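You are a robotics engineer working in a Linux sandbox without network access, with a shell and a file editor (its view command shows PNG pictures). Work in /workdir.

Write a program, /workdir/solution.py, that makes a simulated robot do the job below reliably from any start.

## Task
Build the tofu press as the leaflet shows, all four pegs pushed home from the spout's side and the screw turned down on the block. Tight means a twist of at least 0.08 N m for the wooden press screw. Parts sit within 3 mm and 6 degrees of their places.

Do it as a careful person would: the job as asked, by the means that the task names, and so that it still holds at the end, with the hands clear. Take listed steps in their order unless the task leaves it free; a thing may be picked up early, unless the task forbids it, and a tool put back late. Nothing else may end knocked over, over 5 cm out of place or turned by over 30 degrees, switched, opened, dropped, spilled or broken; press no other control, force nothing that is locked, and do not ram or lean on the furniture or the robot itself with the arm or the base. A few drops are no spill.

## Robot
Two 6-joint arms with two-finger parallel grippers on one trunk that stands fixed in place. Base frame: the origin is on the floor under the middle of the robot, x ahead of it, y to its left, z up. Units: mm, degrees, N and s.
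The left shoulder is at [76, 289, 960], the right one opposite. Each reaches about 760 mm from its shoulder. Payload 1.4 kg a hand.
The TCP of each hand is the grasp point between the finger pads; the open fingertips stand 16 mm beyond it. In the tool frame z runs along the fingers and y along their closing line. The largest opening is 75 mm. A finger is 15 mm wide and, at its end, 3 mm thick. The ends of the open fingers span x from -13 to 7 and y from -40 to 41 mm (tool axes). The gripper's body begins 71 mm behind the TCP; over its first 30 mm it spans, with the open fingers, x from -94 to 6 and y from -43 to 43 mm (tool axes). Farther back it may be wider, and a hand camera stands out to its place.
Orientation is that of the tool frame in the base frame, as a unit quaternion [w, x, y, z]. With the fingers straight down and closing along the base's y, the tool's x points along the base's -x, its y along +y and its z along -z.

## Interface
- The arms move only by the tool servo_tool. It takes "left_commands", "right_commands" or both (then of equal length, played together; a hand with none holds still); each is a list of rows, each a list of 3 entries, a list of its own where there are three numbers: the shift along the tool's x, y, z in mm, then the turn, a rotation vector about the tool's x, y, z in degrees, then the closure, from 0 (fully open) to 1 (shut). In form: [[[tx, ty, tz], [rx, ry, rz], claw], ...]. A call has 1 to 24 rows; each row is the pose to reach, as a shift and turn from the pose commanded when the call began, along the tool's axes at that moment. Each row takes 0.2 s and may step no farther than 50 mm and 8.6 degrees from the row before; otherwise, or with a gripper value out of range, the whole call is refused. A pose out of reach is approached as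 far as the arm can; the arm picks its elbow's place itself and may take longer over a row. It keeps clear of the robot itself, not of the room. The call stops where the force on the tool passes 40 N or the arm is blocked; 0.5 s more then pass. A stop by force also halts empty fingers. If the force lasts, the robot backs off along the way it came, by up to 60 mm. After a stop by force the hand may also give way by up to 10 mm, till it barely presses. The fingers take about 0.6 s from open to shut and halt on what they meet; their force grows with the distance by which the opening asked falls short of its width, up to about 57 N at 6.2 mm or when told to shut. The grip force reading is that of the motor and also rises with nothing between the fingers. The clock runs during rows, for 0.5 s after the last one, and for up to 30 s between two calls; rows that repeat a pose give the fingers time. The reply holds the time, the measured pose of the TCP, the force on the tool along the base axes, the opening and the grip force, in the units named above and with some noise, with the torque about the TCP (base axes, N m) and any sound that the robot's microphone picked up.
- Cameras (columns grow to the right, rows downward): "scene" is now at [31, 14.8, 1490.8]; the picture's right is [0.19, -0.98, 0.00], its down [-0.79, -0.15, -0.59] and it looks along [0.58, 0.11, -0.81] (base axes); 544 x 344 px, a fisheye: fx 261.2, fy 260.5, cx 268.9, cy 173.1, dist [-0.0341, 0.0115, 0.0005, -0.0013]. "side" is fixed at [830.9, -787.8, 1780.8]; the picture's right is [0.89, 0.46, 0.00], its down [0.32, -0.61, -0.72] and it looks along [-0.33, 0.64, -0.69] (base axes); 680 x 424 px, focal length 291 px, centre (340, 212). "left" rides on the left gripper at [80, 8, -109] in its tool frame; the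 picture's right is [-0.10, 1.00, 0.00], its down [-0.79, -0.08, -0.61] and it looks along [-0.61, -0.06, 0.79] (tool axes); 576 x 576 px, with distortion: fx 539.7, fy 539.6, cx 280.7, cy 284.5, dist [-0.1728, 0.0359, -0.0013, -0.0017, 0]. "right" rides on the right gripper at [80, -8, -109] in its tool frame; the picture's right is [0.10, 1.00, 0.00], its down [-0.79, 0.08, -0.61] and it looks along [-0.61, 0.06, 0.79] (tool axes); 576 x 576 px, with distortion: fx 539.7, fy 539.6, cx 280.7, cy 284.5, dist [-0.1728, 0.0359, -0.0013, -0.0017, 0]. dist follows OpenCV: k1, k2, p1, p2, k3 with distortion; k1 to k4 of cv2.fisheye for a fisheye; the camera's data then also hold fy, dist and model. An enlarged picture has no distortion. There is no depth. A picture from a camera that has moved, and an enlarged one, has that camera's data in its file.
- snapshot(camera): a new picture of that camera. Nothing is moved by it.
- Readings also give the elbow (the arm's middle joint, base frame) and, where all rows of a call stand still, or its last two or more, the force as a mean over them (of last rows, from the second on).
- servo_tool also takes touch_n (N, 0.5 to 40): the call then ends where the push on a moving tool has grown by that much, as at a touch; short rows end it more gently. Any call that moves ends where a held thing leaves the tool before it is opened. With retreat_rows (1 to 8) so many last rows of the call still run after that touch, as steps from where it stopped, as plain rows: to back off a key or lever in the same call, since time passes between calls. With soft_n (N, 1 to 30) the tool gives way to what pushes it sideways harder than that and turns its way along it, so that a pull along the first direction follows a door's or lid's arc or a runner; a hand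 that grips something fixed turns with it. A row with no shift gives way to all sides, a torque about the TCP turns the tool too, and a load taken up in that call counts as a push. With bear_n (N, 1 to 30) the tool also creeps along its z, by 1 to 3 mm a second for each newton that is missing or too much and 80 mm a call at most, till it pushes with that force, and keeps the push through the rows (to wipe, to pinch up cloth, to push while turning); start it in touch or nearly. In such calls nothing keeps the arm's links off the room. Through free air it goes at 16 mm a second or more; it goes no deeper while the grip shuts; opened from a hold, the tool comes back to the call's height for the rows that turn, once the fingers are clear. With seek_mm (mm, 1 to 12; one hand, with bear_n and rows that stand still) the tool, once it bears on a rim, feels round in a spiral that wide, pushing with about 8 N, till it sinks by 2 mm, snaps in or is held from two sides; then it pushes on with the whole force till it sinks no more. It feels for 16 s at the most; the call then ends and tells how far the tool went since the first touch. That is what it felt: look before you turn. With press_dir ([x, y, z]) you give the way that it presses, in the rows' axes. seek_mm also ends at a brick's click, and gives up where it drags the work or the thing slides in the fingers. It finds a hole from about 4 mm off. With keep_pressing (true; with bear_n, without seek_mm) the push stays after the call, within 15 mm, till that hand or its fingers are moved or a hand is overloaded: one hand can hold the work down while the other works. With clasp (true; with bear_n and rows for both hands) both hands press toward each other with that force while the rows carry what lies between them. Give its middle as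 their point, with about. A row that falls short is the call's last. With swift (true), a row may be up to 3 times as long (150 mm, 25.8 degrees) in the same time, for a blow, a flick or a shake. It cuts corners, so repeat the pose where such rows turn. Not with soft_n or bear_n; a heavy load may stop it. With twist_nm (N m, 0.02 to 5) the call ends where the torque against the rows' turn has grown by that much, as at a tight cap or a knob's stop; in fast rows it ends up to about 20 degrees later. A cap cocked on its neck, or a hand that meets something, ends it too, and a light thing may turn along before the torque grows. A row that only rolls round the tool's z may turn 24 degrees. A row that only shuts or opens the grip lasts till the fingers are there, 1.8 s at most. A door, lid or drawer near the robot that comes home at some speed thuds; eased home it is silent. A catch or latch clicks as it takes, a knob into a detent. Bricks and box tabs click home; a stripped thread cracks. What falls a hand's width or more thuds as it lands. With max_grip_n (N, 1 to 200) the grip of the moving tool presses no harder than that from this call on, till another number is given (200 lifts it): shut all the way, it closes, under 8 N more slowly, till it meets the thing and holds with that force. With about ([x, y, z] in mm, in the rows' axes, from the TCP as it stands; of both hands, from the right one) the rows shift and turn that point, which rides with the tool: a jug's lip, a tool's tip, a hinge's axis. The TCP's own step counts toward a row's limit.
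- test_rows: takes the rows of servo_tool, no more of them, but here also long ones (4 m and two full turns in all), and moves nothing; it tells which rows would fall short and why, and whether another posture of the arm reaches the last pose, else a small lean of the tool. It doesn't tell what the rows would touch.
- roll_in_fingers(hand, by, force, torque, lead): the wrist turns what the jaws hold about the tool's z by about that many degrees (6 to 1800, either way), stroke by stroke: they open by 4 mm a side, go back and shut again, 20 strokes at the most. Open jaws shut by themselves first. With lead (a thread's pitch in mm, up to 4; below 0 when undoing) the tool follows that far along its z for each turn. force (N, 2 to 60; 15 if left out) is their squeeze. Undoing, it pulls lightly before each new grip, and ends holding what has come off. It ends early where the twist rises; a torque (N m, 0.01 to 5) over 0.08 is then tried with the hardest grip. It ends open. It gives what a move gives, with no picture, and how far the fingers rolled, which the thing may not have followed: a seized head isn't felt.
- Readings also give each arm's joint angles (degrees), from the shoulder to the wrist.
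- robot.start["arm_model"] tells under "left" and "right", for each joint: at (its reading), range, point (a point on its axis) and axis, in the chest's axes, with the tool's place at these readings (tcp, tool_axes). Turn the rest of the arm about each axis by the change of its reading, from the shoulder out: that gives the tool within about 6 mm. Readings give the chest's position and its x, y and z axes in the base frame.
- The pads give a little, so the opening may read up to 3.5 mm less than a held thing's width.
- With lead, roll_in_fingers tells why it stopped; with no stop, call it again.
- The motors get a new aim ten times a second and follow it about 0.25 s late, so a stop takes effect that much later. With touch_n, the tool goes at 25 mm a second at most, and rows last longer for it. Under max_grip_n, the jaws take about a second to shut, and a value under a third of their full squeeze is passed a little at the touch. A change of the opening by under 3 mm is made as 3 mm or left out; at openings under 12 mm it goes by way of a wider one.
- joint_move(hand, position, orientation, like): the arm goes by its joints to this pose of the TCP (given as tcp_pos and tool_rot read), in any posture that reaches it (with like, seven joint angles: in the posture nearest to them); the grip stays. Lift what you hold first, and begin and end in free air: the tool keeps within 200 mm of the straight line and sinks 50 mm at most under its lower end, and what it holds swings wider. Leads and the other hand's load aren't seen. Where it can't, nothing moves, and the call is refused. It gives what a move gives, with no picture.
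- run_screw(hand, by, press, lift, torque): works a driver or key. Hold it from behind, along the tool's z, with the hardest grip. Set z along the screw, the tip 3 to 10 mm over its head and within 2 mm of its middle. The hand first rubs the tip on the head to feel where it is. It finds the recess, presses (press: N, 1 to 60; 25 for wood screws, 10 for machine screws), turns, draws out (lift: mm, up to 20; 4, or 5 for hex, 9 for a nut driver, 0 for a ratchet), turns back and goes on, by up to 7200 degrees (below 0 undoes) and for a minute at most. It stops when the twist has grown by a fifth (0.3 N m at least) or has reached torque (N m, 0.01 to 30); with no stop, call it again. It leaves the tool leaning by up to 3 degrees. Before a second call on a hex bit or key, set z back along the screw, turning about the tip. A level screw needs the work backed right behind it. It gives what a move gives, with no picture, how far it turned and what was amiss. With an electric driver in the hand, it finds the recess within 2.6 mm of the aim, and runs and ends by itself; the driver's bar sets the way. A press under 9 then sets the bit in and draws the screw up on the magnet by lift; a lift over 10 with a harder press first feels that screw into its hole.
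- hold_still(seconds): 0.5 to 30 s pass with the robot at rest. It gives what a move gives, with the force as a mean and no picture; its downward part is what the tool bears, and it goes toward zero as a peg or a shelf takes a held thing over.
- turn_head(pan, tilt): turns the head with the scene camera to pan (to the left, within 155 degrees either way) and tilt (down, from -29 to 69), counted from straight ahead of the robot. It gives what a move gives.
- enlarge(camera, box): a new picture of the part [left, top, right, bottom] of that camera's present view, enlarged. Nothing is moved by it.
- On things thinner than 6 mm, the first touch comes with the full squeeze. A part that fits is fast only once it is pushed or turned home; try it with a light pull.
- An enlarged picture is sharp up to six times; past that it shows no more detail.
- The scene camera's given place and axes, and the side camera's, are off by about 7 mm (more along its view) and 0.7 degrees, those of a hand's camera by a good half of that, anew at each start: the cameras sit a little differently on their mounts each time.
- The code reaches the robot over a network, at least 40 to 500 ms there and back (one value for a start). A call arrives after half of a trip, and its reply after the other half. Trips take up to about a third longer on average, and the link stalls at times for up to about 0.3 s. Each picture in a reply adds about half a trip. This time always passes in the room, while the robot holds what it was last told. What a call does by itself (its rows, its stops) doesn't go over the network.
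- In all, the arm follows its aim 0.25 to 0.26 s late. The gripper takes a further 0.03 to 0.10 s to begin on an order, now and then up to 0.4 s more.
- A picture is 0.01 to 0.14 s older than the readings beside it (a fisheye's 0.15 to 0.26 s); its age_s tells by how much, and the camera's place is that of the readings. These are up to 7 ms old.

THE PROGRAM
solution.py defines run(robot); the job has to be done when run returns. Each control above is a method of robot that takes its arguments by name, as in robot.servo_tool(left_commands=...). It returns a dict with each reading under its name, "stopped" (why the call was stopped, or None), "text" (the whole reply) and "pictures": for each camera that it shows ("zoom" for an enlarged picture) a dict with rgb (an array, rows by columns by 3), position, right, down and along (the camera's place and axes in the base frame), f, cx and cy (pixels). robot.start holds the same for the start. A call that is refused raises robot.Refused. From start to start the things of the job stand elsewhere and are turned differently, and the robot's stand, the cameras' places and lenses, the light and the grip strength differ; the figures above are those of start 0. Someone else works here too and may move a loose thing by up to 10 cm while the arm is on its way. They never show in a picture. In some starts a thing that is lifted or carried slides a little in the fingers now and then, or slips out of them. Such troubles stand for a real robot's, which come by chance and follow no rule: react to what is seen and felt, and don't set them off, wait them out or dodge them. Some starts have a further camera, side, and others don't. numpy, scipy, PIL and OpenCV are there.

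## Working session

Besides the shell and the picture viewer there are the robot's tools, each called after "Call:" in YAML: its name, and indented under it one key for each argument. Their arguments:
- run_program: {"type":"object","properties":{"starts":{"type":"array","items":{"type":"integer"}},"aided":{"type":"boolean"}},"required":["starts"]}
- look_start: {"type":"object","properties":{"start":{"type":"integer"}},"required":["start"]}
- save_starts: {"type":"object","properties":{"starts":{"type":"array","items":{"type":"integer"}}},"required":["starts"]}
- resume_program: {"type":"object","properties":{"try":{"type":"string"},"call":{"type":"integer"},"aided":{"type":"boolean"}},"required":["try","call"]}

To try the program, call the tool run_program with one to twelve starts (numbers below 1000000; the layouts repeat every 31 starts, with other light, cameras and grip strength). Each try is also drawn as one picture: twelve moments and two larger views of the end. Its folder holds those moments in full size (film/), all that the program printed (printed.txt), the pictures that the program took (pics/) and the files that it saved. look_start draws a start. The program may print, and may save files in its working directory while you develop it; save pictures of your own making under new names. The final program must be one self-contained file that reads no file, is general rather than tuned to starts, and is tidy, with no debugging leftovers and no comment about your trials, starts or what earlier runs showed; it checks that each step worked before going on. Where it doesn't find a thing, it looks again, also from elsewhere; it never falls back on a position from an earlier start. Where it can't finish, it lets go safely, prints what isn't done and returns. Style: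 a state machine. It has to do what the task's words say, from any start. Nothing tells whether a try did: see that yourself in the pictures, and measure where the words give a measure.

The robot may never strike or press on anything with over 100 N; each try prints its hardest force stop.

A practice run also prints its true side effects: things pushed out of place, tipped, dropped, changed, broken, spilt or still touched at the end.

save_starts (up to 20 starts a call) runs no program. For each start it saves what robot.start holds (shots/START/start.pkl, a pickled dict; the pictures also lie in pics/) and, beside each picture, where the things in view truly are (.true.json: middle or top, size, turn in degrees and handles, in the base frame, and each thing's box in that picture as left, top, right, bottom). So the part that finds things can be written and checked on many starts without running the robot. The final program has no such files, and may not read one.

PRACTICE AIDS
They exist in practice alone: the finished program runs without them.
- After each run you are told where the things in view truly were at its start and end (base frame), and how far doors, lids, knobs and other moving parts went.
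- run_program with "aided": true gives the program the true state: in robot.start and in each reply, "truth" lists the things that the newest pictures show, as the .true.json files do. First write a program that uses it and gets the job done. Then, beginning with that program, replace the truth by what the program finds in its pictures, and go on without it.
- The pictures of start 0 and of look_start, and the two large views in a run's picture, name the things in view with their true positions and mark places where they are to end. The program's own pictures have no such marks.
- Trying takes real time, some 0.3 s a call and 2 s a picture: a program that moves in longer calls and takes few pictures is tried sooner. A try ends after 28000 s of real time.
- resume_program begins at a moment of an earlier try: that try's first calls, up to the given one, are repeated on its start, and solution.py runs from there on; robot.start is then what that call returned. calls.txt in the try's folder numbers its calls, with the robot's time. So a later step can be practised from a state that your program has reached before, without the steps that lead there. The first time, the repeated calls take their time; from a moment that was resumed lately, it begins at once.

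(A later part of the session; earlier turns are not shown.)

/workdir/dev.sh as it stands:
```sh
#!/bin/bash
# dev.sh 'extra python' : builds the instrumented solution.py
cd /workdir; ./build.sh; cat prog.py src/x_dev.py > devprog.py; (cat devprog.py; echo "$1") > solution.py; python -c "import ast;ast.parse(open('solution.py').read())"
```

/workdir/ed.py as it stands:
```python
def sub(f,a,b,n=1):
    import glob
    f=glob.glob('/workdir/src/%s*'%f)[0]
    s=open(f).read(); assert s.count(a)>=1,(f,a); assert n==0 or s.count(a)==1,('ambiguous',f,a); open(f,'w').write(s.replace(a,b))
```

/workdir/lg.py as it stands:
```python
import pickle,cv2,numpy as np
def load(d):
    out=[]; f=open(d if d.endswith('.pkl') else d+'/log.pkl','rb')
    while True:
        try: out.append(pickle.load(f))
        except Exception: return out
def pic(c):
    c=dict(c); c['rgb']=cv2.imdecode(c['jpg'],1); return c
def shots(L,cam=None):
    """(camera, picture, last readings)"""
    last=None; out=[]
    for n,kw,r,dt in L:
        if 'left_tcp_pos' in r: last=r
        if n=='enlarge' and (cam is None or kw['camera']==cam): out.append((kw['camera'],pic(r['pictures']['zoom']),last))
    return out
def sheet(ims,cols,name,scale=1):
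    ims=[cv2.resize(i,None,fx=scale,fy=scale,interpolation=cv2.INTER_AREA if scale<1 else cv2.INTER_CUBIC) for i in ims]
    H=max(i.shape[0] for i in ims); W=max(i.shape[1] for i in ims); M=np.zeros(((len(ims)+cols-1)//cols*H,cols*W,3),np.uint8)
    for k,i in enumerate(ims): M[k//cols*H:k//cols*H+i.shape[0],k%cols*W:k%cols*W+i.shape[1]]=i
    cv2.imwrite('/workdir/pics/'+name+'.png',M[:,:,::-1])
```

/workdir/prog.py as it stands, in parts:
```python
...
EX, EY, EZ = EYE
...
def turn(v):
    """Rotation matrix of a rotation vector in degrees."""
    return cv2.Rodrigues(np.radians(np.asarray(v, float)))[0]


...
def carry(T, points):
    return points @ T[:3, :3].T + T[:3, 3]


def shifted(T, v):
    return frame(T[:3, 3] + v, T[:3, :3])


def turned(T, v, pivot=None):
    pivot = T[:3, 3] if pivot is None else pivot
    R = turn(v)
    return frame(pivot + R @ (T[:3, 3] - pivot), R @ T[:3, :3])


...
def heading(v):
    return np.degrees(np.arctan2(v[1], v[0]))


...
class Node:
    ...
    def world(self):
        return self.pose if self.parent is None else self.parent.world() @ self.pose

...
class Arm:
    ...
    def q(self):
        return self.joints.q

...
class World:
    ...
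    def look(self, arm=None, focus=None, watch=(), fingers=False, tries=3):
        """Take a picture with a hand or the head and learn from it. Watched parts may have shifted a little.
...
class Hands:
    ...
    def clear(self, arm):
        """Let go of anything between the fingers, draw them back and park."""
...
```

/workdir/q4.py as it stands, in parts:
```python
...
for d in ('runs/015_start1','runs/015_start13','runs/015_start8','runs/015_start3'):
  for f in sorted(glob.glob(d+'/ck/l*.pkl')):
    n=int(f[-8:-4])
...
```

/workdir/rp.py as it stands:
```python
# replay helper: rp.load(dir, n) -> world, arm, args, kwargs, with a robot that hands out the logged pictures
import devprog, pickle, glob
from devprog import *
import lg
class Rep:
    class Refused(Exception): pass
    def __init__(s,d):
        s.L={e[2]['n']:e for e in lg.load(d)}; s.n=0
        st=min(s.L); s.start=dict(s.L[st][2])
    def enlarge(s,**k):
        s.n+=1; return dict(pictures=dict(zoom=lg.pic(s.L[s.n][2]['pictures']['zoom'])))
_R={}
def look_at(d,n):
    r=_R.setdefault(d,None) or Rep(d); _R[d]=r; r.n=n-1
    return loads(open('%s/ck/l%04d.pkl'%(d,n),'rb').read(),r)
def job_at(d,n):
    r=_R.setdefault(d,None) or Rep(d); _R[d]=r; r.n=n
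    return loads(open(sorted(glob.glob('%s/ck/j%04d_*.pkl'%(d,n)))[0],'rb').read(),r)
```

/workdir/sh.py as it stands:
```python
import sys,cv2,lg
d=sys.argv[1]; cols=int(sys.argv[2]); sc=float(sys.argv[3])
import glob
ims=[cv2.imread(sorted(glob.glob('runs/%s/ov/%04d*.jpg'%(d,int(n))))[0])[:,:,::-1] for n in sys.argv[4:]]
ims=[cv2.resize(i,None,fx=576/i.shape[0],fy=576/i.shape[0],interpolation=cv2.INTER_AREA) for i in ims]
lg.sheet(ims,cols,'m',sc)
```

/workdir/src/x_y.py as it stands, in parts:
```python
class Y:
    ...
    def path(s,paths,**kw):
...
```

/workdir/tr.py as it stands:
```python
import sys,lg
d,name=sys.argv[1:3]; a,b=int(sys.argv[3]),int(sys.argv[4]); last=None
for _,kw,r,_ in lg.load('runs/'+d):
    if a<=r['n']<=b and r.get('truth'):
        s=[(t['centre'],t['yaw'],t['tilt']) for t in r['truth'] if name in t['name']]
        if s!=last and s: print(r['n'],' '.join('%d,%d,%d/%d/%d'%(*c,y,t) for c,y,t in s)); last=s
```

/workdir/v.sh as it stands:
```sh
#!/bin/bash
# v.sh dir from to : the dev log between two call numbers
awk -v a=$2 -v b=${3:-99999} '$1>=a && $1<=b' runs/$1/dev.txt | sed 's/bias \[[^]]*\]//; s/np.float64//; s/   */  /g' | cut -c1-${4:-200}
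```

```bash
cd /workdir; ./v.sh 017_start36 160 184 190 | cut -c1-190; python tr.py 017_start36 end 165 180; ./v.sh 017_start47 118 146 190; python tr.py 017_start47 end 122 146
```

```text
 160  302.4  move l 7 err [3.4 1.1 1.8] [ 0.2 -0.5  0. ]  F [-0.3  0.4  0.2]  w 32.1
 161  303.8  move l 2 err [ 0.2 -0.3 -0.1] [-0.  -0.1 -0.2]  F [ 0.  -0.7 -0.7]  w 32.1
 162  305.1  jaws (0,) -> 11.0 hand [0.1 0.  0.1][ 0.  0. -0.]
 163  307.1  move l 5 err [ 2.8 -0.  2.4] [ 0.2 -0.8 -0.2]  F [-0.7  0.1  1.2]  w 11.0
 164  307.1  look left 0.2s left:66 end:81 end:71 hand [-1.  0.9  0.1][ 0.1 -0.1  0.1] | 
 164  307.1 FIT
 166  315.7  move l 31 err [-1.9 -1.2  2.5] [0.  0.  0.2]  F [ 0.5 -1.6 -0.4]  w 11.0
 167  315.7  look left 0.2s right:83 base:83 uprig:90 long:79 end:85 hand [-0.3 -0.6  0.2][ 0.1 -0.1  0. ] | 
 168  318.1  move l 4 err [-1.4 -0.2  0.9] [-0.2 -0.  0.2]  F [-1.1  0.9 -0.6]  w 11.0
 169  318.1  look left 0.2s right:78 base:84 uprig:92 uprig:94 long:79 long:93 end:84 hand [ 0. -0.  1.][ 0.  -0.  0.1] | 
 170  318.1  look head 0.2s right:75 base:73 uprig:66 uprig:90 lid:91 long:93  | 
 170  318.1  OBSERVE rel [-1.3 -2.9 67. ] [-12.1  0.1  0.3] tips [-1.3 -2.7 65.6]
 170  318.1  ALIGN rel [-1.3 -2.9 67. ] [-12.1  0.1  0.3] tips [-1.3 -2.7 65.6]
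 171  323.4  move l 16 err [ 1.6 -0.9  3.7] [-0.4 -0.3 -0.2]  F [-2.6  3.8 -1.6]  w 11.0
 171  323.4  ENTER rel [ 1.9 -1.  56.2] [-0.4 -0.3 -0.2] tips [ 2.  -1.3 56.4]
 172  324.7  move l 2 err [-0.4  0.4 -5.8] [ 0.3  0.1 -0. ] push [-0. -0. -0.]  F [ 0.7 -1.7 -0.1]  w 11.0
 172  324.7  PRESS rel [-0.5  0.6 41.8] [ 0.3  0.1 -0. ] tips [-0.4  0.6 41.7]
 173  326.5  move l 4 err [4.5 0.2 3.5] [-0.6 -1.6  0.7] push [-0. -0. -0.]  F [0.  0.1 2.4]  w 11.0
 173  326.5  PRESS rel [ 5.8 -0.2 27.5] [-0.6 -1.6  0.7] tips [ 5.7  0.6 29.4]
 174  327.8  move l 2 err [ 2.2 -0.4  3.5] [-0.1 -0.8  0.4] push [-0. -0. -0.]  F [-2.  3.7  0.7]  w 11.0
 174  327.8  PRESS rel [ 2.9 -0.5 27.5] [-0.1 -0.8  0.4] tips [ 2.9  0.  28.5]
 175  327.8  look left 0.3s base:72 uprig:89 long:88 long!30 end:77 hand [1.6 0.5 1.4][-0.  -0.1  0.1] | 
 176  327.8  look head 0.4s right:77 base:76 uprig!0 uprig:67 lid:91 long:90  | 
 176  327.8  OBSERVE rel [ 4.3  0.2 28.6] [ 0.  -0.7  0.5] tips [ 4.3  0.7 29.4]
 177  331.9  move l 7 err [ 0.2 -0.6  4.2] [-0.2 -0.5  0.1] push [-0. -0. -0.]  F [ 0.8 -0.7  2.5]  w 11.0
 177  331.9  PRESS rel [-0.2 -0.5 28. ] [-0.2 -0.5  0.1] tips [-0.2 -0.4 28.6]
 178  334.1  move l 6 err [2.  1.4 3.2] [-0.1 -0.7  0. ] push [-0. -0. -0.]  F [-2.1  3.8  0.9]  w 11.0
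 178  334.1  PRESS rel [ 4.1  1.5 27.2] [-0.1 -0.7 -0. ] tips [ 4.1  1.5 28. ]
 179  336.5  move l 7 err [ 1.  -0.  3.4] [ 0.1 -0.4 -0. ] push [-0. -0. -0.]  F [ 0.8 -0.9  3.8]  w 11.0
 179  336.5  PRESS rel [ 0.  -1.  27.4] [ 0.1 -0.4 -0.1] tips [ 0.  -1.  27.9]
 180  338.7  move l 6 err [2.9 1.  2.9] [-0.1 -0.3  0.3] push [-0. -0. -0.]  F [-1.3 -0.5  3. ]  w 11.0
 180  338.7  PRESS rel [ 3.7  1.3 26.9] [-0.1 -0.3  0.3] tips [ 3.6  1.6 27.2]
 181  341.0  move l 7 err [-0.6 -1.2  3.4] [-0.1 -0.4 -0. ] push [-0. -0. -0.]  F [ 0.8 -0.8  2.8]  w 11.0
 181  341.0  PRESS rel [ 0.3 -0.8 27.4] [-0.1 -0.4 -0. ] tips [ 0.3 -0.8 27.9]
 182  343.2  move l 6 err [2.7 0.7 3.3] [-0.3 -0.8  0.2] push [-0. -0. -0.]  F [ 0.8 -2.3  3.8]  w 11.0
 182  343.2  PRESS rel [ 2.4 -0.2 27.3] [-0.3 -0.8  0.2] tips [ 2.4  0.1 28.2]
 183  343.2  look left 0.4s base:72 uprig:95 long:88 long!32 end:78 hand [ 0.1 -0.  1.4][ 0.1 -0.  -0. ] | 
 184  343.2  look head 0.3s right:79 base:74 uprig!0 uprig:56 lid:93 long:88  | 
 184  343.2  OBSERVE rel [ 2.3 -0.  28.5] [-0.2 -0.5  0.2] tips [ 2.3  0.2 29.1]
165 501,269,777/-91/0 506,-100,893/0/10
166 501,269,777/-91/0 468,-162,876/0/12
168 501,269,777/-91/0 469,-160,865/0/12
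171 501,269,777/-91/0 474,-163,856/0/1
172 501,269,777/-91/0 472,-162,841/0/0
173 501,269,777/-91/0 476,-163,828/0/2
174 501,269,777/-91/0 475,-163,827/0/1
177 501,269,777/-91/0 471,-163,828/0/1
178 501,269,777/-91/0 473,-163,828/0/1
179 501,269,777/-91/0 472,-163,828/0/1
180 501,269,777/-91/0 473,-163,827/0/1
 118  220.9  look left 0.2s left:52 end:86 end:94 block:62 peg:78 peg:68 hand [-0.5 -0.1 -0.1][ 0.  0.1 -0.1] | 
 118  220.9 FIT
 120  228.4  move l 25 err [0.3 1.1 1. ] [0.2 0.1 0. ]  F [ 1.1 -0.1 -0.3]  w 11.2
 121  228.4  look left 0.3s right:73 base:81 uprig:88 uprig:92 long:81 end:90 hand [ 0.5  1.  -1.7][ 0.4  0.1 -0.2] | 
 122  230.5  move l 3 err [1.6 0.2 1.4] [ 0.1 -0.3  0.2]  F [ 0.5 -0.7 -0.5]  w 11.2
 123  230.5  look left 0.2s right:63 base:84 uprig:89 uprig:91 long:92 long:94 end:91 hand [1.1 0.5 0.1][ 0.1  0.  -0.1] | 
 124  230.5  look head 1.4s right:83 base:78 uprig:89 uprig:94 lid:94 long:86 end:48  | 
 124  230.5  OBSERVE rel [ 2.6 -2.1 66.8] [-11.8  -0.3  0.1] tips [ 2.5 -2.1 66. ]
 125  233.8  move l 1 err [ 1.1  0.8 -0.7] [ 0.2 -0.2  0. ]  F [ 0.4 -1.2 -0.3]  w 11.2
 125  233.8  ALIGN rel [ 1.  -2.1 64.4] [-11.8  -0.2  -0. ] tips [ 1.  -2.3 63.4]
 126  237.8  move l 15 err [ 0.7 -0.2  3.5] [-0.6 -0.2  0.1]  F [-2.6  2.9 -1.2]  w 11.2
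 126  237.8  ENTER rel [ 0.3 -1.1 55.7] [-0.7 -0.2  0. ] tips [ 0.3 -1.1 55.9]
 127  239.1  move l 2 err [-0.9 -0.7  1.6] [-0.2 -0.2 -0.2] push [-0. -0. -0.]  F [ 1.3 -0.1  0. ]  w 11.2
 127  239.1  PRESS rel [-0.8 -0.8 48.7] [-0.2 -0.2 -0.2] tips [-0.7 -1.  48.9]
 128  240.8  move l 4 err [ 0.7  1.8 -2.1] [0.  0.1 0.4] push [-0. -0. -0.]  F [ 0.7 -1.2  0.9]  w 11.2
 128  240.8  PRESS rel [ 0.6  1.8 28.8] [0.  0.1 0.4] tips [ 0.6  2.2 28.7]
 129  242.2  move l 2 err [-1.9 -0.1 -2.5] [ 0.3  0.3 -0.1] push [-0. -0. -0.]  F [-1.5  2.6  0.6]  w 11.2
 129  242.2  PRESS rel [-2.1  0.1 21.5] [ 0.3  0.3 -0.1] tips [-2.1 -0.  21.2]
 130  243.9  move l 4 err [ 0.2  2.3 -0.8] [0.4 0.3 0.1] push [-0. -0. -0.]  F [-0.5 -0.7  0.4]  w 11.2
 130  243.9  PRESS rel [-0.1  2.6  3.1] [0.4 0.3 0.1] tips [-0.1  2.7  2.8]
 131  245.1  move l 1 err [-0.9  0.1 -0.3] [ 0.1 -0.1 -0.1] push [-0. -0. -1.]  F [-1.2  1.7  1. ]  w 11.2
 131  245.1  PRESS rel [-0.9  0.1 -1.3] [ 0.1 -0.1 -0.1] tips [-0.9 -0.  -1.2]
 132  245.1  look left 0.2s base:69 uprig:91 long:96 long:79 end:92 hand [ 0.9 -0.3  2. ][-0.1  0.1 -0.1] | 
 133  245.1  look head 1.5s right:78 base:76 uprig:88 uprig!18 lid:93 long:72 end:60  | end b[-5.7 -0.  5.9][ 0.3 -4.5  0.3]
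 133  245.1  OBSERVE rel [ 8.1 -0.5 -0.4] [-0.  -4.4 -0.5] tips [ 8.  -1.2  5.1]
 134  250.8  move l 12 err [ 0.1 -0.3  0.7] [-0.  -0.1  0.1]  F [ 0.8 -0.1 -0.6]  w 11.2
 134  250.8  WITHDRAW rel [ 7.7 -1.1 57.8] [-0.  -4.5 -0.4] tips [ 7.6 -1.6 63.3]
 135  252.7  move l 5 err [-0.2  0.7 -1.6] [ 0.2  0.  -0. ]  F [ 0.7  0.  -0.3]  w 11.2
 136  252.7  look left 0.2s right:79 base:84 uprig:87 uprig:93 long:92 long:81 end:74 hand [-0.8 -0.8 -0.2][ 0.  0.1 -0.2] | end b[ 1.4 -0.2 -6.8][-0.1  1.6 -0.3]
 137  252.7  look head 1.2s right:81 base:80 uprig:89 uprig:94 lid:93 long:84 end:45  | 
 137  252.7  OBSERVE rel [-6.2 -2.3 68. ] [-11.8  1.7  0. ] tips [-6.2 -2.7 64.7]
 138  256.1  move l 2 err [-1.  -0.1  0.1] [-0.1  0.  -0.3]  F [ 0.7 -1.6 -0.5]  w 11.2
 138  256.1  ALIGN rel [-0.8 -2.7 65.3] [-12.1  0.  -0.3] tips [-0.8 -3.2 64. ]
 139  260.0  move l 15 err [-0.4 -0.3  3.1] [-0.9 -0.2  0. ]  F [-0.5  0.  -0.1]  w 11.2
 139  260.0  ENTER rel [-0.1 -0.8 55.6] [-0.9 -0.2  0. ] tips [-0.1 -0.7 55.8]
 140  261.4  move l 2 err [-0.5 -0.3  2.2] [ 0.  -0.2 -0.2] push [-0. -0. -0.]  F [-1.5  3.  -0.5]  w 11.2
 140  261.4  PRESS rel [-0.3 -0.4 49.2] [ 0.  -0.2 -0.2] tips [-0.3 -0.6 49.5]
 141  263.1  move l 4 err [5.4 1.  1.5] [-0.7 -0.9  0.7] push [-0. -0. -0.]  F [ 0.2 -1.8  2.5]  w 11.2
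 141  263.1  PRESS rel [ 6.1  0.6 33. ] [-0.7 -0.9  0.7] tips [ 6.  1.5 34. ]
 142  264.6  move l 3 err [ 5.6 -1.9  6.6] [-0.7 -1.6  0.4] push [-0. -0. -0.]  F [0.1 1.  1.1]  w 11.2
 142  264.6  PRESS rel [ 6.8 -2.3 30.7] [-0.7 -1.6  0.4] tips [ 6.7 -1.8 32.6]
 143  264.6  look left 0.4s right:73 base:73 uprig:93 uprig:92 long!14 long:76 end:75 hand [1.6 1.6 1.7][-0.2  0.1  0.1] | end b[1.4 0.1 0.3][-0.1  0.9  0. ]
 144  264.6  look head 0.2s right:81 base:77 uprig:88 uprig:69 lid:94 long:75 end:55  | 
 144  264.6  OBSERVE rel [ 7.2 -0.5 31.2] [-0.8 -0.7  0.3] tips [ 7.1 -0.1 31.9]
 145  268.4  move l 7 err [1.4 1.4 0.5] [ 0.  -0.1  0.3]  F [ 2.  -3.5 -0.2]  w 11.2
 145  268.4  WITHDRAW rel [ 7.9 -0.1 62.2] [-0.8 -0.8  0.5] tips [ 7.8  0.5 63.1]
 146  270.3  move l 5 err [ 1.5 -0.5 -0.1] [ 0.4 -0.2  0.3]  F [ 2.3 -1.3  0.5]  w 11.2
122 510,320,777/-90/0 460,-118,865/-180/12
125 510,320,777/-90/0 459,-118,863/180/12
126 510,320,777/-90/0 459,-123,855/180/1
127 510,320,777/-90/0 459,-122,849/180/0
128 510,320,777/-90/0 458,-122,828/-180/0
129 510,320,777/-90/0 457,-122,821/180/1
130 510,320,777/-90/0 457,-121,803/180/1
131 510,320,777/-90/0 458,-122,799/180/0
134 510,320,777/-90/0 458,-123,857/180/0
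135 510,320,777/-90/0 451,-119,863/179/13
138 510,320,777/-90/0 456,-119,860/179/12
139 510,320,777/-90/0 457,-122,851/180/3
140 510,320,777/-90/0 458,-121,845/180/3
141 510,320,777/-90/0 462,-122,829/-180/2
142 510,320,777/-90/0 465,-123,827/-180/1
145 510,320,777/-90/0 465,-123,857/-180/1
146 510,320,777/-90/0 458,-121,860/180/12
```

```bash
cd /workdir; ./v.sh 017_start42 54 100 190 | grep -v " move " | cut -c1-190; python tr.py 017_start42 long 66 100 | cut -c1-60;  python tr.py 017_start42 base 50 140 | cut -c1-60
```

```text
  54  131.2  look left 0.2s left:46 base:82 long:74 long:83 hand [-0.5  0.5  0.3][ 0.1 -0.1 -0. ] | base[10.1  4.2  0. ][0.  0.  1.5]
  54  131.2 CHOOSE
  54  131.2 PLAN long board left cost 0.3 w12 [577.1 214.8 798.8] [-0.  -0.6 -0.8] step 0 (-1, -1) 0
  54  131.2 FETCH
  58  140.9  look left 2.2s left:64 right!15 base!15 beam:35 uprig:76 uprig!14 lid:84 long:69 long:78 end:68 end:58 hand [-0.1  0.9 -0.2][ 0.  -0.1  0.1] | 
  60  144.5  look left 2.5s left:68 right!13 base!15 beam:41 uprig:86 uprig!17 lid:87 long:72 long:80 end:78 end:65 hand [-0.1  0.4  0.8][ 0.1 -0.1  0. ] | 
  62  151.1  jaws (0,) -> 11.5 hand [ 0.5 -0.4  0.2][-0.  -0.2 -0.1]
  64  153.0  look left 2.2s left:66 base!13 grate:80 long:61 long:86 end:72 hand [-0.1  0.2 -0.3][ 0.  0.1 -0. ] | 
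  64  153.0 FIT
  66  160.4  look left 1.7s right!16 base!11 beam:37 grate:84 uprig:71 uprig:37 lid:88 long:69 hand [-0.6 -0.2 -0.4][ 0.2  0.  -0.1] | long [ 3.6 -0.2  2.8][ 0.1  0.8 -0. ]
  68  164.5  look left 2.0s right!14 base!15 beam:36 grate:85 uprig:69 uprig:36 long:70 hand [-0.2 -0.5  0.6][ 0.  -0.  -0.1] | long [ 1.9 -0.1 -2.8][0.1 3.5 0. ]
  69  164.5  look head 1.1s right!1 base!8 long:82  | 
  69  164.5  OBSERVE rel [ 9.1 -1.  33.8] [  4.1 -16.  0.9] tips [11.8 -0.8 25.7]
  73  175.3  ALIGN rel [ 9.2 -6.6 24.9] [ -0.2 -15.8  -0.4] tips [ 8.7 -6.5 23.4]
  74  180.2  ENTER rel [ 3.3 -9.4 17. ] [-3.  -0.1  0.5] tips [ 4.2 -9.3 21.9]
  75  181.5  PRESS rel [ 1.4 -8.6 18.2] [-2.3 -0.  -0.2] tips [ 1.  -8.5 22. ]
  76  181.5  look left 1.2s right!14 base!15 beam:81 grate:78 uprig:57 uprig!29 long!30 hand [1.7 1.1 1.3][-0.  -0.2  0.2] | 
  77  181.5  look head 1.3s right!1 base!11 long:87  | long [ 5.  0.1 -8.9][-0.4 10.1 -0.3]
  78  181.5  look head 1.1s right!1 base!11 long:87  | 
  78  181.5  OBSERVE rel [ 3.2  2.6 22. ] [ 8.  -0.2  0.7] tips [4.4 3.5 8.7]
  79  189.7  PRESS rel [-15.5  10.9  6.1] [2.7 3.9 0.5] tips [-14.8  10.9  2. ]
  80  191.2  PRESS rel [-15.1  8.9  3.8] [0.7 4.2 0.1] tips [-14.9  8.8  3.1]
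  81  192.8  PRESS rel [-16.  8.  3.] [0.8 4.4 0.2] tips [-15.7  8.  2.1]
  82  192.8  look left 1.3s right!9 base!13 beam!17 grate:80 uprig:44 uprig!31 long:79 hand [0.8 0.6 1.4][-0.2 -0.  0.1] | long [-0.7  0.1 -0.2][-0.4  1.1 -0.1]
  83  192.8  look head 1.1s right!0 base!6 long:84  | 
  83  192.8  OBSERVE rel [-14.6  9.8  4.6] [2.2 4.1 0.7] tips [-13.6  9.8  1.4]
  84  196.9  WITHDRAW rel [-14.  11.  5.9] [2.  4.4 0.9] tips [-12.6  10.9  3. ]
  86  199.2  look left 1.5s right!10 base!17 beam!22 grate:88 uprig!16 uprig!25 long:77 hand [-0.3 -0.6  0.1][ 0.1 -0.1 -0.1] | 
  87  199.2  look head 1.2s right!0 base!7 long:88  | 
  87  199.2  OBSERVE rel [-14.  9.6  5.8] [ 2.2 -8.5  0.6] tips [-12.7  9.6  1.3]
  91  210.1  ALIGN rel [-13.  8.4  6.9] [ 2.8 -9.8  0.4] tips [-11.9  8.5  1.3]
  92  214.8  ENTER rel [-13.1  3.9  4. ] [0.7 3.1 0.5] tips [-12.3  3.8  3.3]
  93  216.3  PRESS rel [-12.7  4.7  2.5] [0.8 3.7 0.5] tips [-11.9  4.7  1.5]
  94  216.3  look left 1.4s right!10 base!19 beam!13 grate:71 uprig!27 uprig!29 long:80 hand [-0.9 -1.1  1.9][-0.1  0.  -0.1] | long [ 0.4 -0.1 -1.3][-0.3  1.4 -0.3]
  95  216.3  look head 1.3s right!1 base!8 long:88  | 
  95  216.3  OBSERVE rel [-14.1  4.2  4.6] [2.4 3.7 0.7] tips [-13.1  4.2  1.1]
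  96  220.7  WITHDRAW rel [-14.6  3.1  6.4] [1.9 3.7 0.7] tips [-13.6  3.1  3.5]
  98  223.0  look left 1.7s right!7 base!16 beam!17 grate:82 uprig!33 uprig:35 long:79 hand [-1.6 -0.9 -0.3][ 0.2  0.1 -0.2] | long [0.9 0.1 0. ][-0.2  0.8 -0. ]
  99  223.0  look head 1.2s right!1 base!7 long:89  | 
  99  223.0  OBSERVE rel [-13.2  4.3  5.4] [ 3.1 -9.8  0.7] tips [-11.5  4.4  -0.6]
66 620,225,781/-90/0 503,-69,831/-89/16
67 620,225,781/-90/0 505,-70,827/-88/17
69 620,225,781/-90/0 505,-71,827/-88/17
70 620,225,781/-90/0 505,-72,822/-88/18
72 620,225,781/-90/0 505,-72,821/-88/18
73 620,225,781/-90/0 505,-72,820/-88/18
74 620,225,781/-90/0 510,-70,815/-88/7
75 620,225,781/-90/0 509,-69,816/-89/8
78 620,225,781/-90/0 508,-69,816/-89/8
79 620,225,781/-90/0 492,-58,800/-89/5
80 620,225,781/-90/0 493,-58,800/-89/5
85 620,225,781/-90/0 486,-58,800/-89/9
87 620,225,781/-90/0 486,-59,800/-89/9
90 620,225,781/-90/0 486,-59,800/-89/10
91 620,225,781/-90/0 486,-60,801/-89/10
92 620,225,781/-90/0 492,-64,800/-89/4
93 620,225,781/-90/0 493,-64,800/-89/5
96 620,225,781/-90/0 492,-64,800/-89/5
97 620,225,781/-90/0 485,-64,800/-89/10
99 620,225,781/-90/0 485,-65,800/-89/10
100 620,225,781/-90/0 485,-64,800/-89/11
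50 449,-66,771/-90/0
51 448,-66,771/-90/0
56 525,-80,771/-89/0
101 526,-79,771/-89/0
```

```bash
cd /workdir; ./v.sh 017_start50 153 186 190 | cut -c1-190; python tr.py 017_start50 grate 160 190 | cut -c1-60;  python tr.py 017_start50 base 150 190 | cut -c1-60; python tr.py 017_start50 board 150 170 | cut -c1-120
```

```text
 153  271.2  look left 0.2s left:92 base:89 long:91 long:93 end:89 hand [-0.5 -0.3 -0.5][ 0.1  0.  -0.1] | 
 153  271.2 SEATED end board [-0.4  0.5  0.4] [ 0.1 -0.1 -0.8]
 153  271.2 CHOOSE
 153  271.2 PLAN grate right cost 3.8 w14 [ 371.9 -331.5  765.7] [-0. -0. -1.] step 4 (-1, -1) 0
 153  271.2 FETCH
 155  279.2  move l 27 err [-1.2  0.3  1.4] [0.5 0.2 0. ]  F [ 0.3 -1.2 -1.3]  w 32.0
 156  283.5  move r 17 err [-0.3 -0.6  0.1] [0.1 0.3 0. ]  F [-0.9  0.6 -1. ]  w 33.6
 157  283.5  look right 1.1s right:86 base:80 grate:44 lid:96 hand [-0.3  1.6 -1.1][0.  0.3 0.1] | grate[ 4.5 -2.6 -0. ][ 0.  -0.  -0.1]
 158  286.9  move r 6 err [-1.  0.1 -0.5] [-0.  0.1  0.3]  F [-0.2 -0.4 -0.1]  w 33.6
 159  286.9  look right 1.0s right:85 grate:38 lid:89 hand [ 1.4 -0.  0.1][0.1 0.1 0.2] | 
 160  289.6  move r 3 err [0.8 0.6 0.4] [ 0.  0.  -0.1]  F [-0.9  0.2 -0.4]  w 33.6
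 161  290.7  jaws (0,) -> 13.1 hand [-0.2 -0.3  0. ][-0.  0.  -0.1]
 162  292.6  move r 5 err [ 2.9 -0.3  0.8] [-0.1 -0.4 -0.1]  F [ 0.5  0.2 -1.8]  w 13.1
 163  292.6  look right 1.2s right:78 base:85 grate:41 lid:92 hand [ 1.2  0.1 -0.2][0.2 0.  0. ] | 
 163  292.6 FIT
 164  299.2  move r 20 err [-1.1  1.2  1.7] [-0.1 -0.3  0.2]  F [2.1 0.5 0.5]  w 13.1
 165  299.2  look right 0.3s left:83 base:84 grate:52 long:43 long:75 end:65 end:90 hand [ 1.8 -1.1 -0.2][ 0.  0.1 -0.4] | 
 166  301.2  move r 3 err [ 0.3 -0.6  0.7] [0.2 0.2 0. ]  F [-0.4  0.4 -0.7]  w 13.1
 167  301.2  look right 1.6s left:83 base:85 grate:45 long:53 long:75 end:65 end:89 hand [ 0.8  0.2 -0.2][ 0.  0.  -0.1] | 
 168  301.2  look head 0.2s base:79 grate:58 long:47 long:91 end:63 end:92  | 
 168  301.2  OBSERVE rel [ 3.3  2.2 75.8] [ 5.3 -7.8 -0.1] tips [ 4.  2.7 64.7]
 168  301.2  ALIGN rel [ 3.3  2.2 75.8] [ 5.3 -7.8 -0.1] tips [ 4.  2.7 64.7]
 169  307.9  move r 17 err [ 0.7 -1.6 10.8] [-0.3 -0.7  0.2]  F [-3.4 -2.  1.6]  w 13.1
 169  307.9  ENTER rel [ 1.  -2.3 59.8] [-0.2 -0.8  0.2] tips [ 1.2 -2.4 59.6]
 170  309.2  move r 2 err [0.2 0.6 7.8] [-0.2 -0.5 -0.1] push [-0. -0. -0.]  F [-1.7 -1.8  1.4]  w 13.1
 170  309.2  PRESS rel [ 0.4  0.5 59.4] [-0.2 -0.5 -0.1] tips [ 0.3  0.5 59.3]
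 171  309.2  look right 0.3s base:84 grate:55 long:88 long:68 end:38 end:94 hand [ 2.5 -1.6  0.4][-0.1 -0.  -0.2] | 
 172  309.2  look head 0.2s base:75 grate:54 long:61 long:88 end:54 end:83  | 
 172  309.2  OBSERVE rel [ 3.2 -1.1 59.7] [-0.4 -0.5 -0.3] tips [ 2.9 -0.8 59.8]
 173  313.1  move r 10 err [-0.3  0.8  1.8] [-0.6 -0.3  0.6] push [-0.  -0.  -1.6]  F [2.6 1.5 5.7]  w 13.1
 173  313.1  PRESS rel [-0.7  1.  59.1] [-0.5 -0.4  0.6] tips [-0.  0.6 59.5]
 174  318.0  move r 20 err [-1.1 -0.1  1.3] [-0.9 -0.1  0.2] push [-0.  -0.  -2.6]  F [2.1 2.1 6.9]  w 13.1
 174  318.0  PRESS rel [-1.3 -0.3 58. ] [-0.9 -0.1  0.2] tips [-1.1 -0.4 59. ]
 175  318.0  look right 0.3s base:80 grate:55 long:89 long:56 end:37 end:94 hand [ 1.7 -0.6  0.2][-0.1  0.1 -0.1] | 
 176  318.0  look head 0.3s base:75 grate:59 long:61 long:87 end!34 end:74  | 
 176  318.0  OBSERVE rel [ 0.7 -1.3 58.2] [-1.6 -0.1  0.2] tips [ 0.8 -1.3 59.9]
 177  320.2  move r 1 err [-1.4 -2.6 -3.5] [-1.  0.1  0.5]  F [-1.9 -1.2  0.3]  w 13.1
 177  320.2  WITHDRAW rel [-2.  -2.9 59.4] [-1.  0.1  0.5] tips [-1.4 -3.2 60.5]
 178  321.9  move r 4 err [-0.4 -0.2 -3.2] [-0.3  0.6  0.1]  F [ 2.1  1.1 -0.2]  w 13.1
 179  321.9  look right 2.8s left:83 base:84 grate:49 long:76 long:68 end!28 end:83 hand [ 0.6 -0.  -0.3][-0.  0.2  0. ] | 
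 180  321.9  look head 0.4s base:77 grate:62 long:49 long:79 end!31 end:65  | 
 180  321.9  OBSERVE rel [ 1.8  2.4 71.5] [ 4.9 -7.2  0.1] tips [ 2.6  2.7 61.2]
 181  326.8  move r 1 err [-1.2  0.6 -2.5] [0.1 0.2 0.1]  F [ 2.9  2.  -0.8]  w 13.1
 181  326.8  ALIGN rel [ 1.2  2.8 72.5] [ 5.1 -7.8  0. ] tips [ 2.  3.3 61.5]
 182  330.7  move r 15 err [ 1.2 -0.2 11.2] [ 0.  -1.  0.2]  F [-1.9 -1.  1.8]  w 13.1
 182  330.7  ENTER rel [ 1.8 -0.5 60.3] [ 0.  -1.  0.1] tips [ 2.  -0.6 59.6]
 183  331.9  move r 2 err [ 1.9 -0.1  7.9] [-0.2 -0.7 -0.3] push [-0. -0. -0.]  F [-2.8 -0.8  1.7]  w 13.1
 183  331.9  PRESS rel [ 2.2 -0.1 59.9] [-0.1 -0.7 -0.3] tips [ 1.9  0.1 59.5]
 184  331.9  look right 0.4s base:82 grate:55 long:90 long:75 end!25 end:94 hand [1.  0.5 0.4][0.1 0.  0.1] | 
 185  331.9  look head 0.2s base:75 grate:55 long:56 long:88 end:41 end:79  | 
 185  331.9  OBSERVE rel [ 3.3 -0.9 60.1] [-0.3 -0.7 -0.1] tips [ 3.1 -0.8 59.9]
 186  336.0  move r 10 err [-0.9  0.2  1.7] [-0.5 -0.1  0.3] push [-0.  -0.  -1.6]  F [1.5 1.  4.5]  w 13.1
 186  336.0  PRESS rel [-0.9 -0.2 59.4] [-0.5 -0.1  0.3] tips [-0.5 -0.4 59.9]
160 368,-351,755/-91/0
161 369,-351,755/-92/0
162 372,-351,780/-92/0
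164 460,-87,862/-91/9
166 461,-87,850/-91/10
169 461,-90,838/-91/1
170 461,-89,837/-92/1
173 460,-88,837/-91/1
174 459,-89,836/-91/2
177 457,-90,836/-91/1
178 459,-86,846/-91/9
181 460,-86,847/-91/9
182 461,-88,838/-91/1
183 461,-88,837/-91/1
186 460,-89,837/-91/1
187 460,-90,837/-91/1
190 461,-86,843/-91/1
150 447,-61,771/-91/0
150 413,-60,795/-91/0 505,-63,795/-91/0 460,10,799/178/0 457,-132,799/178/0
169 413,-61,795/-91/0 505,-63,795/-91/0 460,9,799/178/1 457,-132,799/179/2
170 413,-61,795/-91/0 505,-63,795/-91/0 460,10,799/178/0 457,-132,799/179/1
```

```bash
cd /workdir; python tr.py 017_start50 grate 0 161 | cut -c1-60; python tr.py 017_start42 tray 0 140 | cut -c1-100; ./v.sh 017_start42 48 58 200; python sh.py 017_start50 3 0.8 157 159 163 167 168 171
```

```text
0 364,-321,755/-91/0
156 368,-351,755/-91/0
161 369,-351,755/-92/0
  48  121.8  move l 8 err [-0.9  0.5  1.2] [0.  0.2 0. ]  F [0.  0.  0.4]  w 69.1
  49  123.0  jaws (0,) -> 50.0 hand [ 0.8 -0.5 -0.1][-0.2 -0.1 -0.1]
  49  123.0 DRAG
  50  126.5  move l 11 err [-1.  -6.9 -3.7] [-0.1  0.4 -2.3] push [-7.2  2.  0. ]  F [ 9.6 -3.4  2.1]  w 50.0
  52  129.1  jaws ((69.4),) -> 68.8 hand [-1.1 -0.7 -0.5][-0.2  0.5 -0.3]
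  53  131.2  move l 6 err [ 1.5 -1.3 -2.1] [ 0.2  0.1 -0.1]  F [0.4 0.6 0.5]  w 68.8
  54  131.2  look left 0.2s left:46 base:82 long:74 long:83 hand [-0.5  0.5  0.3][ 0.1 -0.1 -0. ] | base[10.1  4.2  0. ][0.  0.  1.5]
  54  131.2 CHOOSE
  54  131.2 PLAN long board left cost 0.3 w12 [577.1 214.8 798.8] [-0.  -0.6 -0.8] step 0 (-1, -1) 0
  54  131.2 FETCH
  55  134.1  move l 4 err [ 0.  -0.5 -1.8] [ 0.1  0.  -0.1]  F [ 2.  -1.7  0. ]  w 68.8
  57  140.9  move l 26 err [ 1.5  0.8 -3.5] [ 0.1  0.1 -0. ]  F [ 3.2 -0.8  0.7]  w 32.0
  58  140.9  look left 2.2s left:64 right!15 base!15 beam:35 uprig:76 uprig!14 lid:84 long:69 long:78 end:68 end:58 hand [-0.1  0.9 -0.2][ 0.  -0.1  0.1] | 
```

View /workdir/pics/m.png

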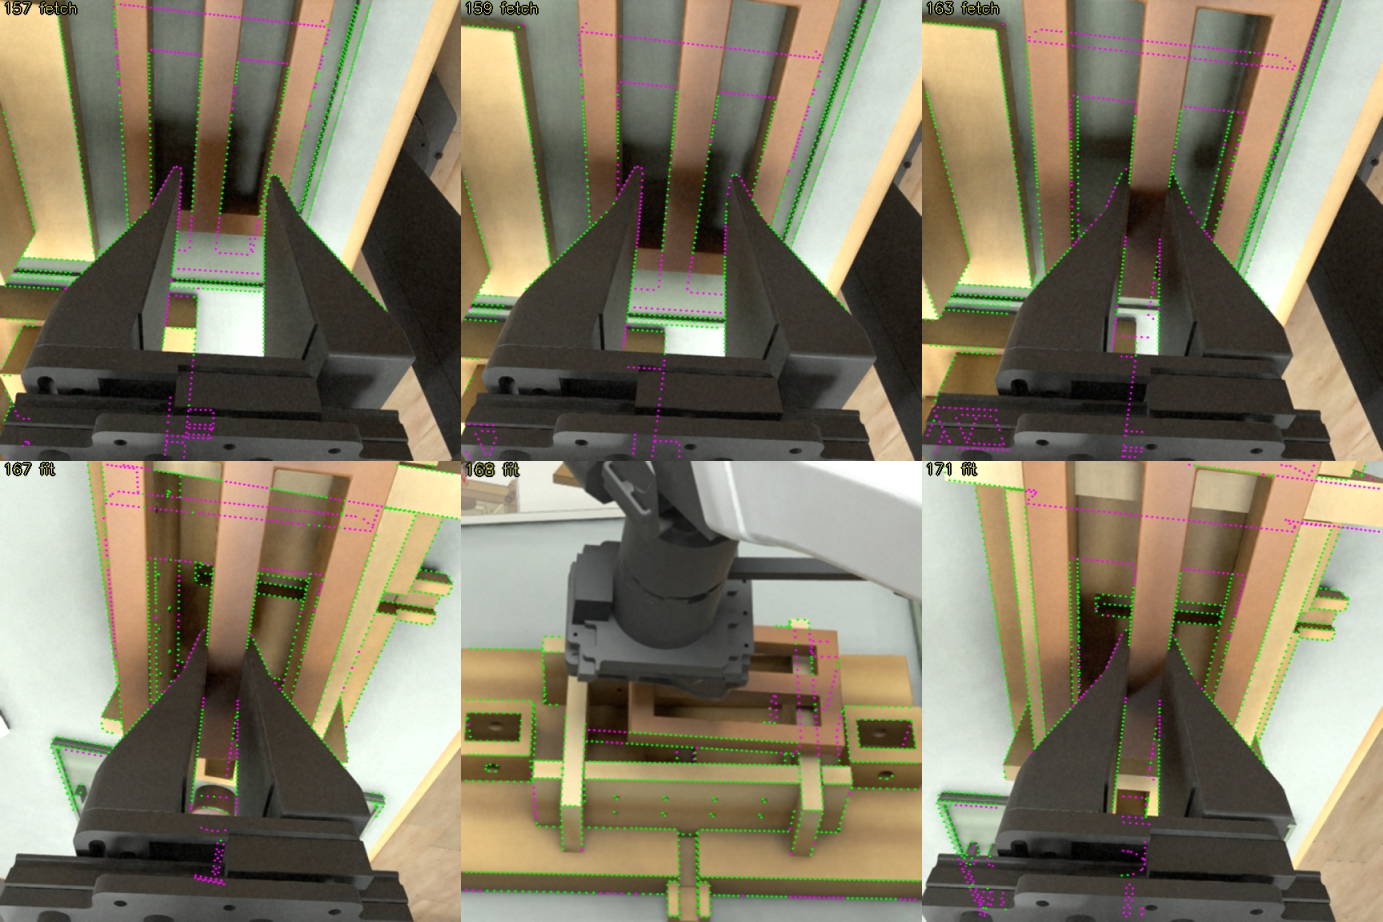

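```bash
cd /workdir; cat > s_bang.py <<'E'
import re,glob,collections,sys
for d in sorted(glob.glob('runs/017_*')):
    out=[]; n=0
    for l in open(d+'/dev.txt'):
        w=l.split()
        if len(w)>4 and w[2]=='look' and w[3]!='head':
            n+=1
            b=[x for x in w if re.match(r'[a-z]+!\d+',x) and not re.match('peg|screw|block|left|right',x)]
            if b: out.append(w[0]+':'+','.join(b))
    print(d,n,len(out),' '.join(out)[:900])
E
python s_bang.py
```

```text
runs/017_start33 213 4 273:lid!22 284:long!34 482:beam!34 508:uprig!33
runs/017_start34 33 3 109:long!11 111:long!14 117:long!1
runs/017_start36 267 17 175:long!30 183:long!32 191:long!29 195:long!7 202:long!27 210:long!32 218:long!29 222:long!7 230:long!29 238:long!25 246:long!32 250:long!6 254:long!28 258:long!27 266:long!34 274:long!33 791:lid!35
runs/017_start38 219 6 277:lid!35 282:lid!26 458:lid!29 463:lid!20 487:lid!34 513:beam!32
runs/017_start39 212 1 484:beam!32
runs/017_start42 150 25 12:beam!31 22:beam!16 58:base!15,uprig!14 60:base!15,uprig!17 64:base!13 66:base!11 68:base!15 76:base!15,uprig!29,long!30 82:base!13,beam!17,uprig!31 86:base!17,beam!22,uprig!16,uprig!25 94:base!19,beam!13,uprig!27,uprig!29 98:base!16,beam!17,uprig!33 106:base!16,beam!12 110:base!18,beam!9,uprig!30 118:base!18,beam!13,uprig!21 122:base!17,beam!9,uprig!31,uprig!17 290:beam!14 318:beam!13 320:beam!16 325:beam!21 381:end!29 404:beam!23 594:beam!32 618:base!20 654:base!28
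runs/017_start44 310 20 205:long!17 209:long!11 217:long!17 221:long!16 229:long!15 237:long!8 445:long!31 453:long!15 457:long!11 463:long!16,long!20 471:base!29 479:long!34,long!20 629:base!25 707:lid!9 709:lid!10 915:uprig!17 1021:end!34 1028:end!32 1402:end!32 1409:end!34
runs/017_start46 215 1 465:beam!33
runs/017_start47 120 13 143:long!14 147:long!16 153:long!14 161:long!29 169:long!15 173:long!15 180:long!7 188:long!15,long!23 207:end!12 243:end!27 245:end!17 405:uprig!7 412:base!33
runs/017_start48 214 8 126:long!30 249:end!33 371:long!26 379:long!26 824:end!28 831:end!18 955:end!28 962:end!19
runs/017_start49 204 3 442:lid!34 468:beam!35 800:lid!23
runs/017_start50 231 8 179:end!28 184:end!25 192:end!32 197:end!15 201:end!7 209:end!9 213:end!3 254:base!32
```

```bash
cd /workdir; cp -r src src_bak4; cat > e_f.py <<'E'
from ed import sub
sub('30','''        blocks = [np.zeros((0, 12))]''','''        blocks = [np.zeros((0, 15))]''')
sub('30','''        self.owner = rows[:, 11].astype(int)
''','''        self.owner, self.across = rows[:, 11].astype(int), rows[:, 12:]
''')
sub('30','''np.tile([wooden, index], (len(rows), 1))][keep]''','''np.tile([wooden, index], (len(rows), 1)), 1 - rows[:, 3:6] ** 2][keep]''')
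sub('30','''            self.count[body] = int((marks.owner == index).sum())
            self.score[body] = float(near[marks.owner == index].mean()) if self.count[body] else 0.0
''','''            own = marks.owner == index
            self.count[body] = int(own.sum())
            self.score[body] = float(near[own].mean()) if self.count[body] else 0.0
            self.weak[body] = float(((near[own] @ marks.across[own] + 6 * self.score[body]) / (marks.across[own].sum(0) + 6)).min())
''')
sub('30','''self.score, self.count, self.spread = {}, {}, 0.0''','''self.score, self.count, self.spread, self.weak = {}, {}, 0.0, {}''')
E
python e_f.py; ./dev.sh ''
cat > q1.py <<'E'
# scores of watched parts: as logged, and after the belief of the part has been displaced
from rp import *
import sys,glob,os,pickle
out=[]; rng=np.random.default_rng(1)
fits=[]
old=World._fitted
def f(w,*a,**k):
    r=old(w,*a,**k); fits.append(r); return r
World._fitted=f
def one(w,arm,a,k):
    fits.clear(); v=w.look(arm,*a,**k); sc={}
    for ft in fits:
        for b in ft.count:
            if ft.count[b]>=10 and isinstance(b,Part): sc[b]=(ft.score[b],ft.weak[b],ft.count[b])
    return sc
for d in sys.argv[2:]:
    d='runs/017_start'+d
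    for p in sorted(glob.glob(d+'/ck/l*.pkl'))[6:]:
        n=int(os.path.basename(p)[1:5])
        if n>900 and n%3: continue
        w,arm,a,k=look_at(d,n)
        if arm is None and n%2: continue
        watch=[q for q in k.get('watch',()) if q.known][:1]
        sc=one(w,arm,a,k)
        for b,s in sc.items(): out.append((d,n,arm is not None,'clean',b.name,b in watch,b.carried,b.step is not None,*s,0))
        if watch and arm is not None and watch[0] in sc and not watch[0].step and not watch[0].carried:
            good=watch[0].world(); i=w.parts.index(watch[0])
            for t in range(2):
                w,arm,a,k=look_at(d,n); q=w.parts[i]
                ang=rng.uniform(0,360) if t else heading(q.world()[:3,np.argmax((q.shape.hi-q.shape.lo)*(np.abs(q.world()[2,:3])<.5))])+180*rng.integers(2)
                q.pose=shifted(turned(q.pose,rng.normal(0,4*t)*EZ,carry(q.pose,q.kind.centre)),turn(ang*EZ)@EX*rng.uniform(10,60))
                sc=one(w,arm,a,k)
                err=np.abs(carry(q.world(),q.kind.probes)-carry(good,q.kind.probes)).max()
                if q in sc: out.append((d,n,True,'moved',q.name,True,False,False,*sc[q],err))
    pickle.dump(out,open(sys.argv[1],'wb'))
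E
export OMP_NUM_THREADS=1; (timeout 560 python q1.py q1a.pkl 33 38 47 49 & timeout 560 python q1.py q1b.pkl 39 46 48 50 ; wait) 2>&1 | tail
```

```text
(no output)
```

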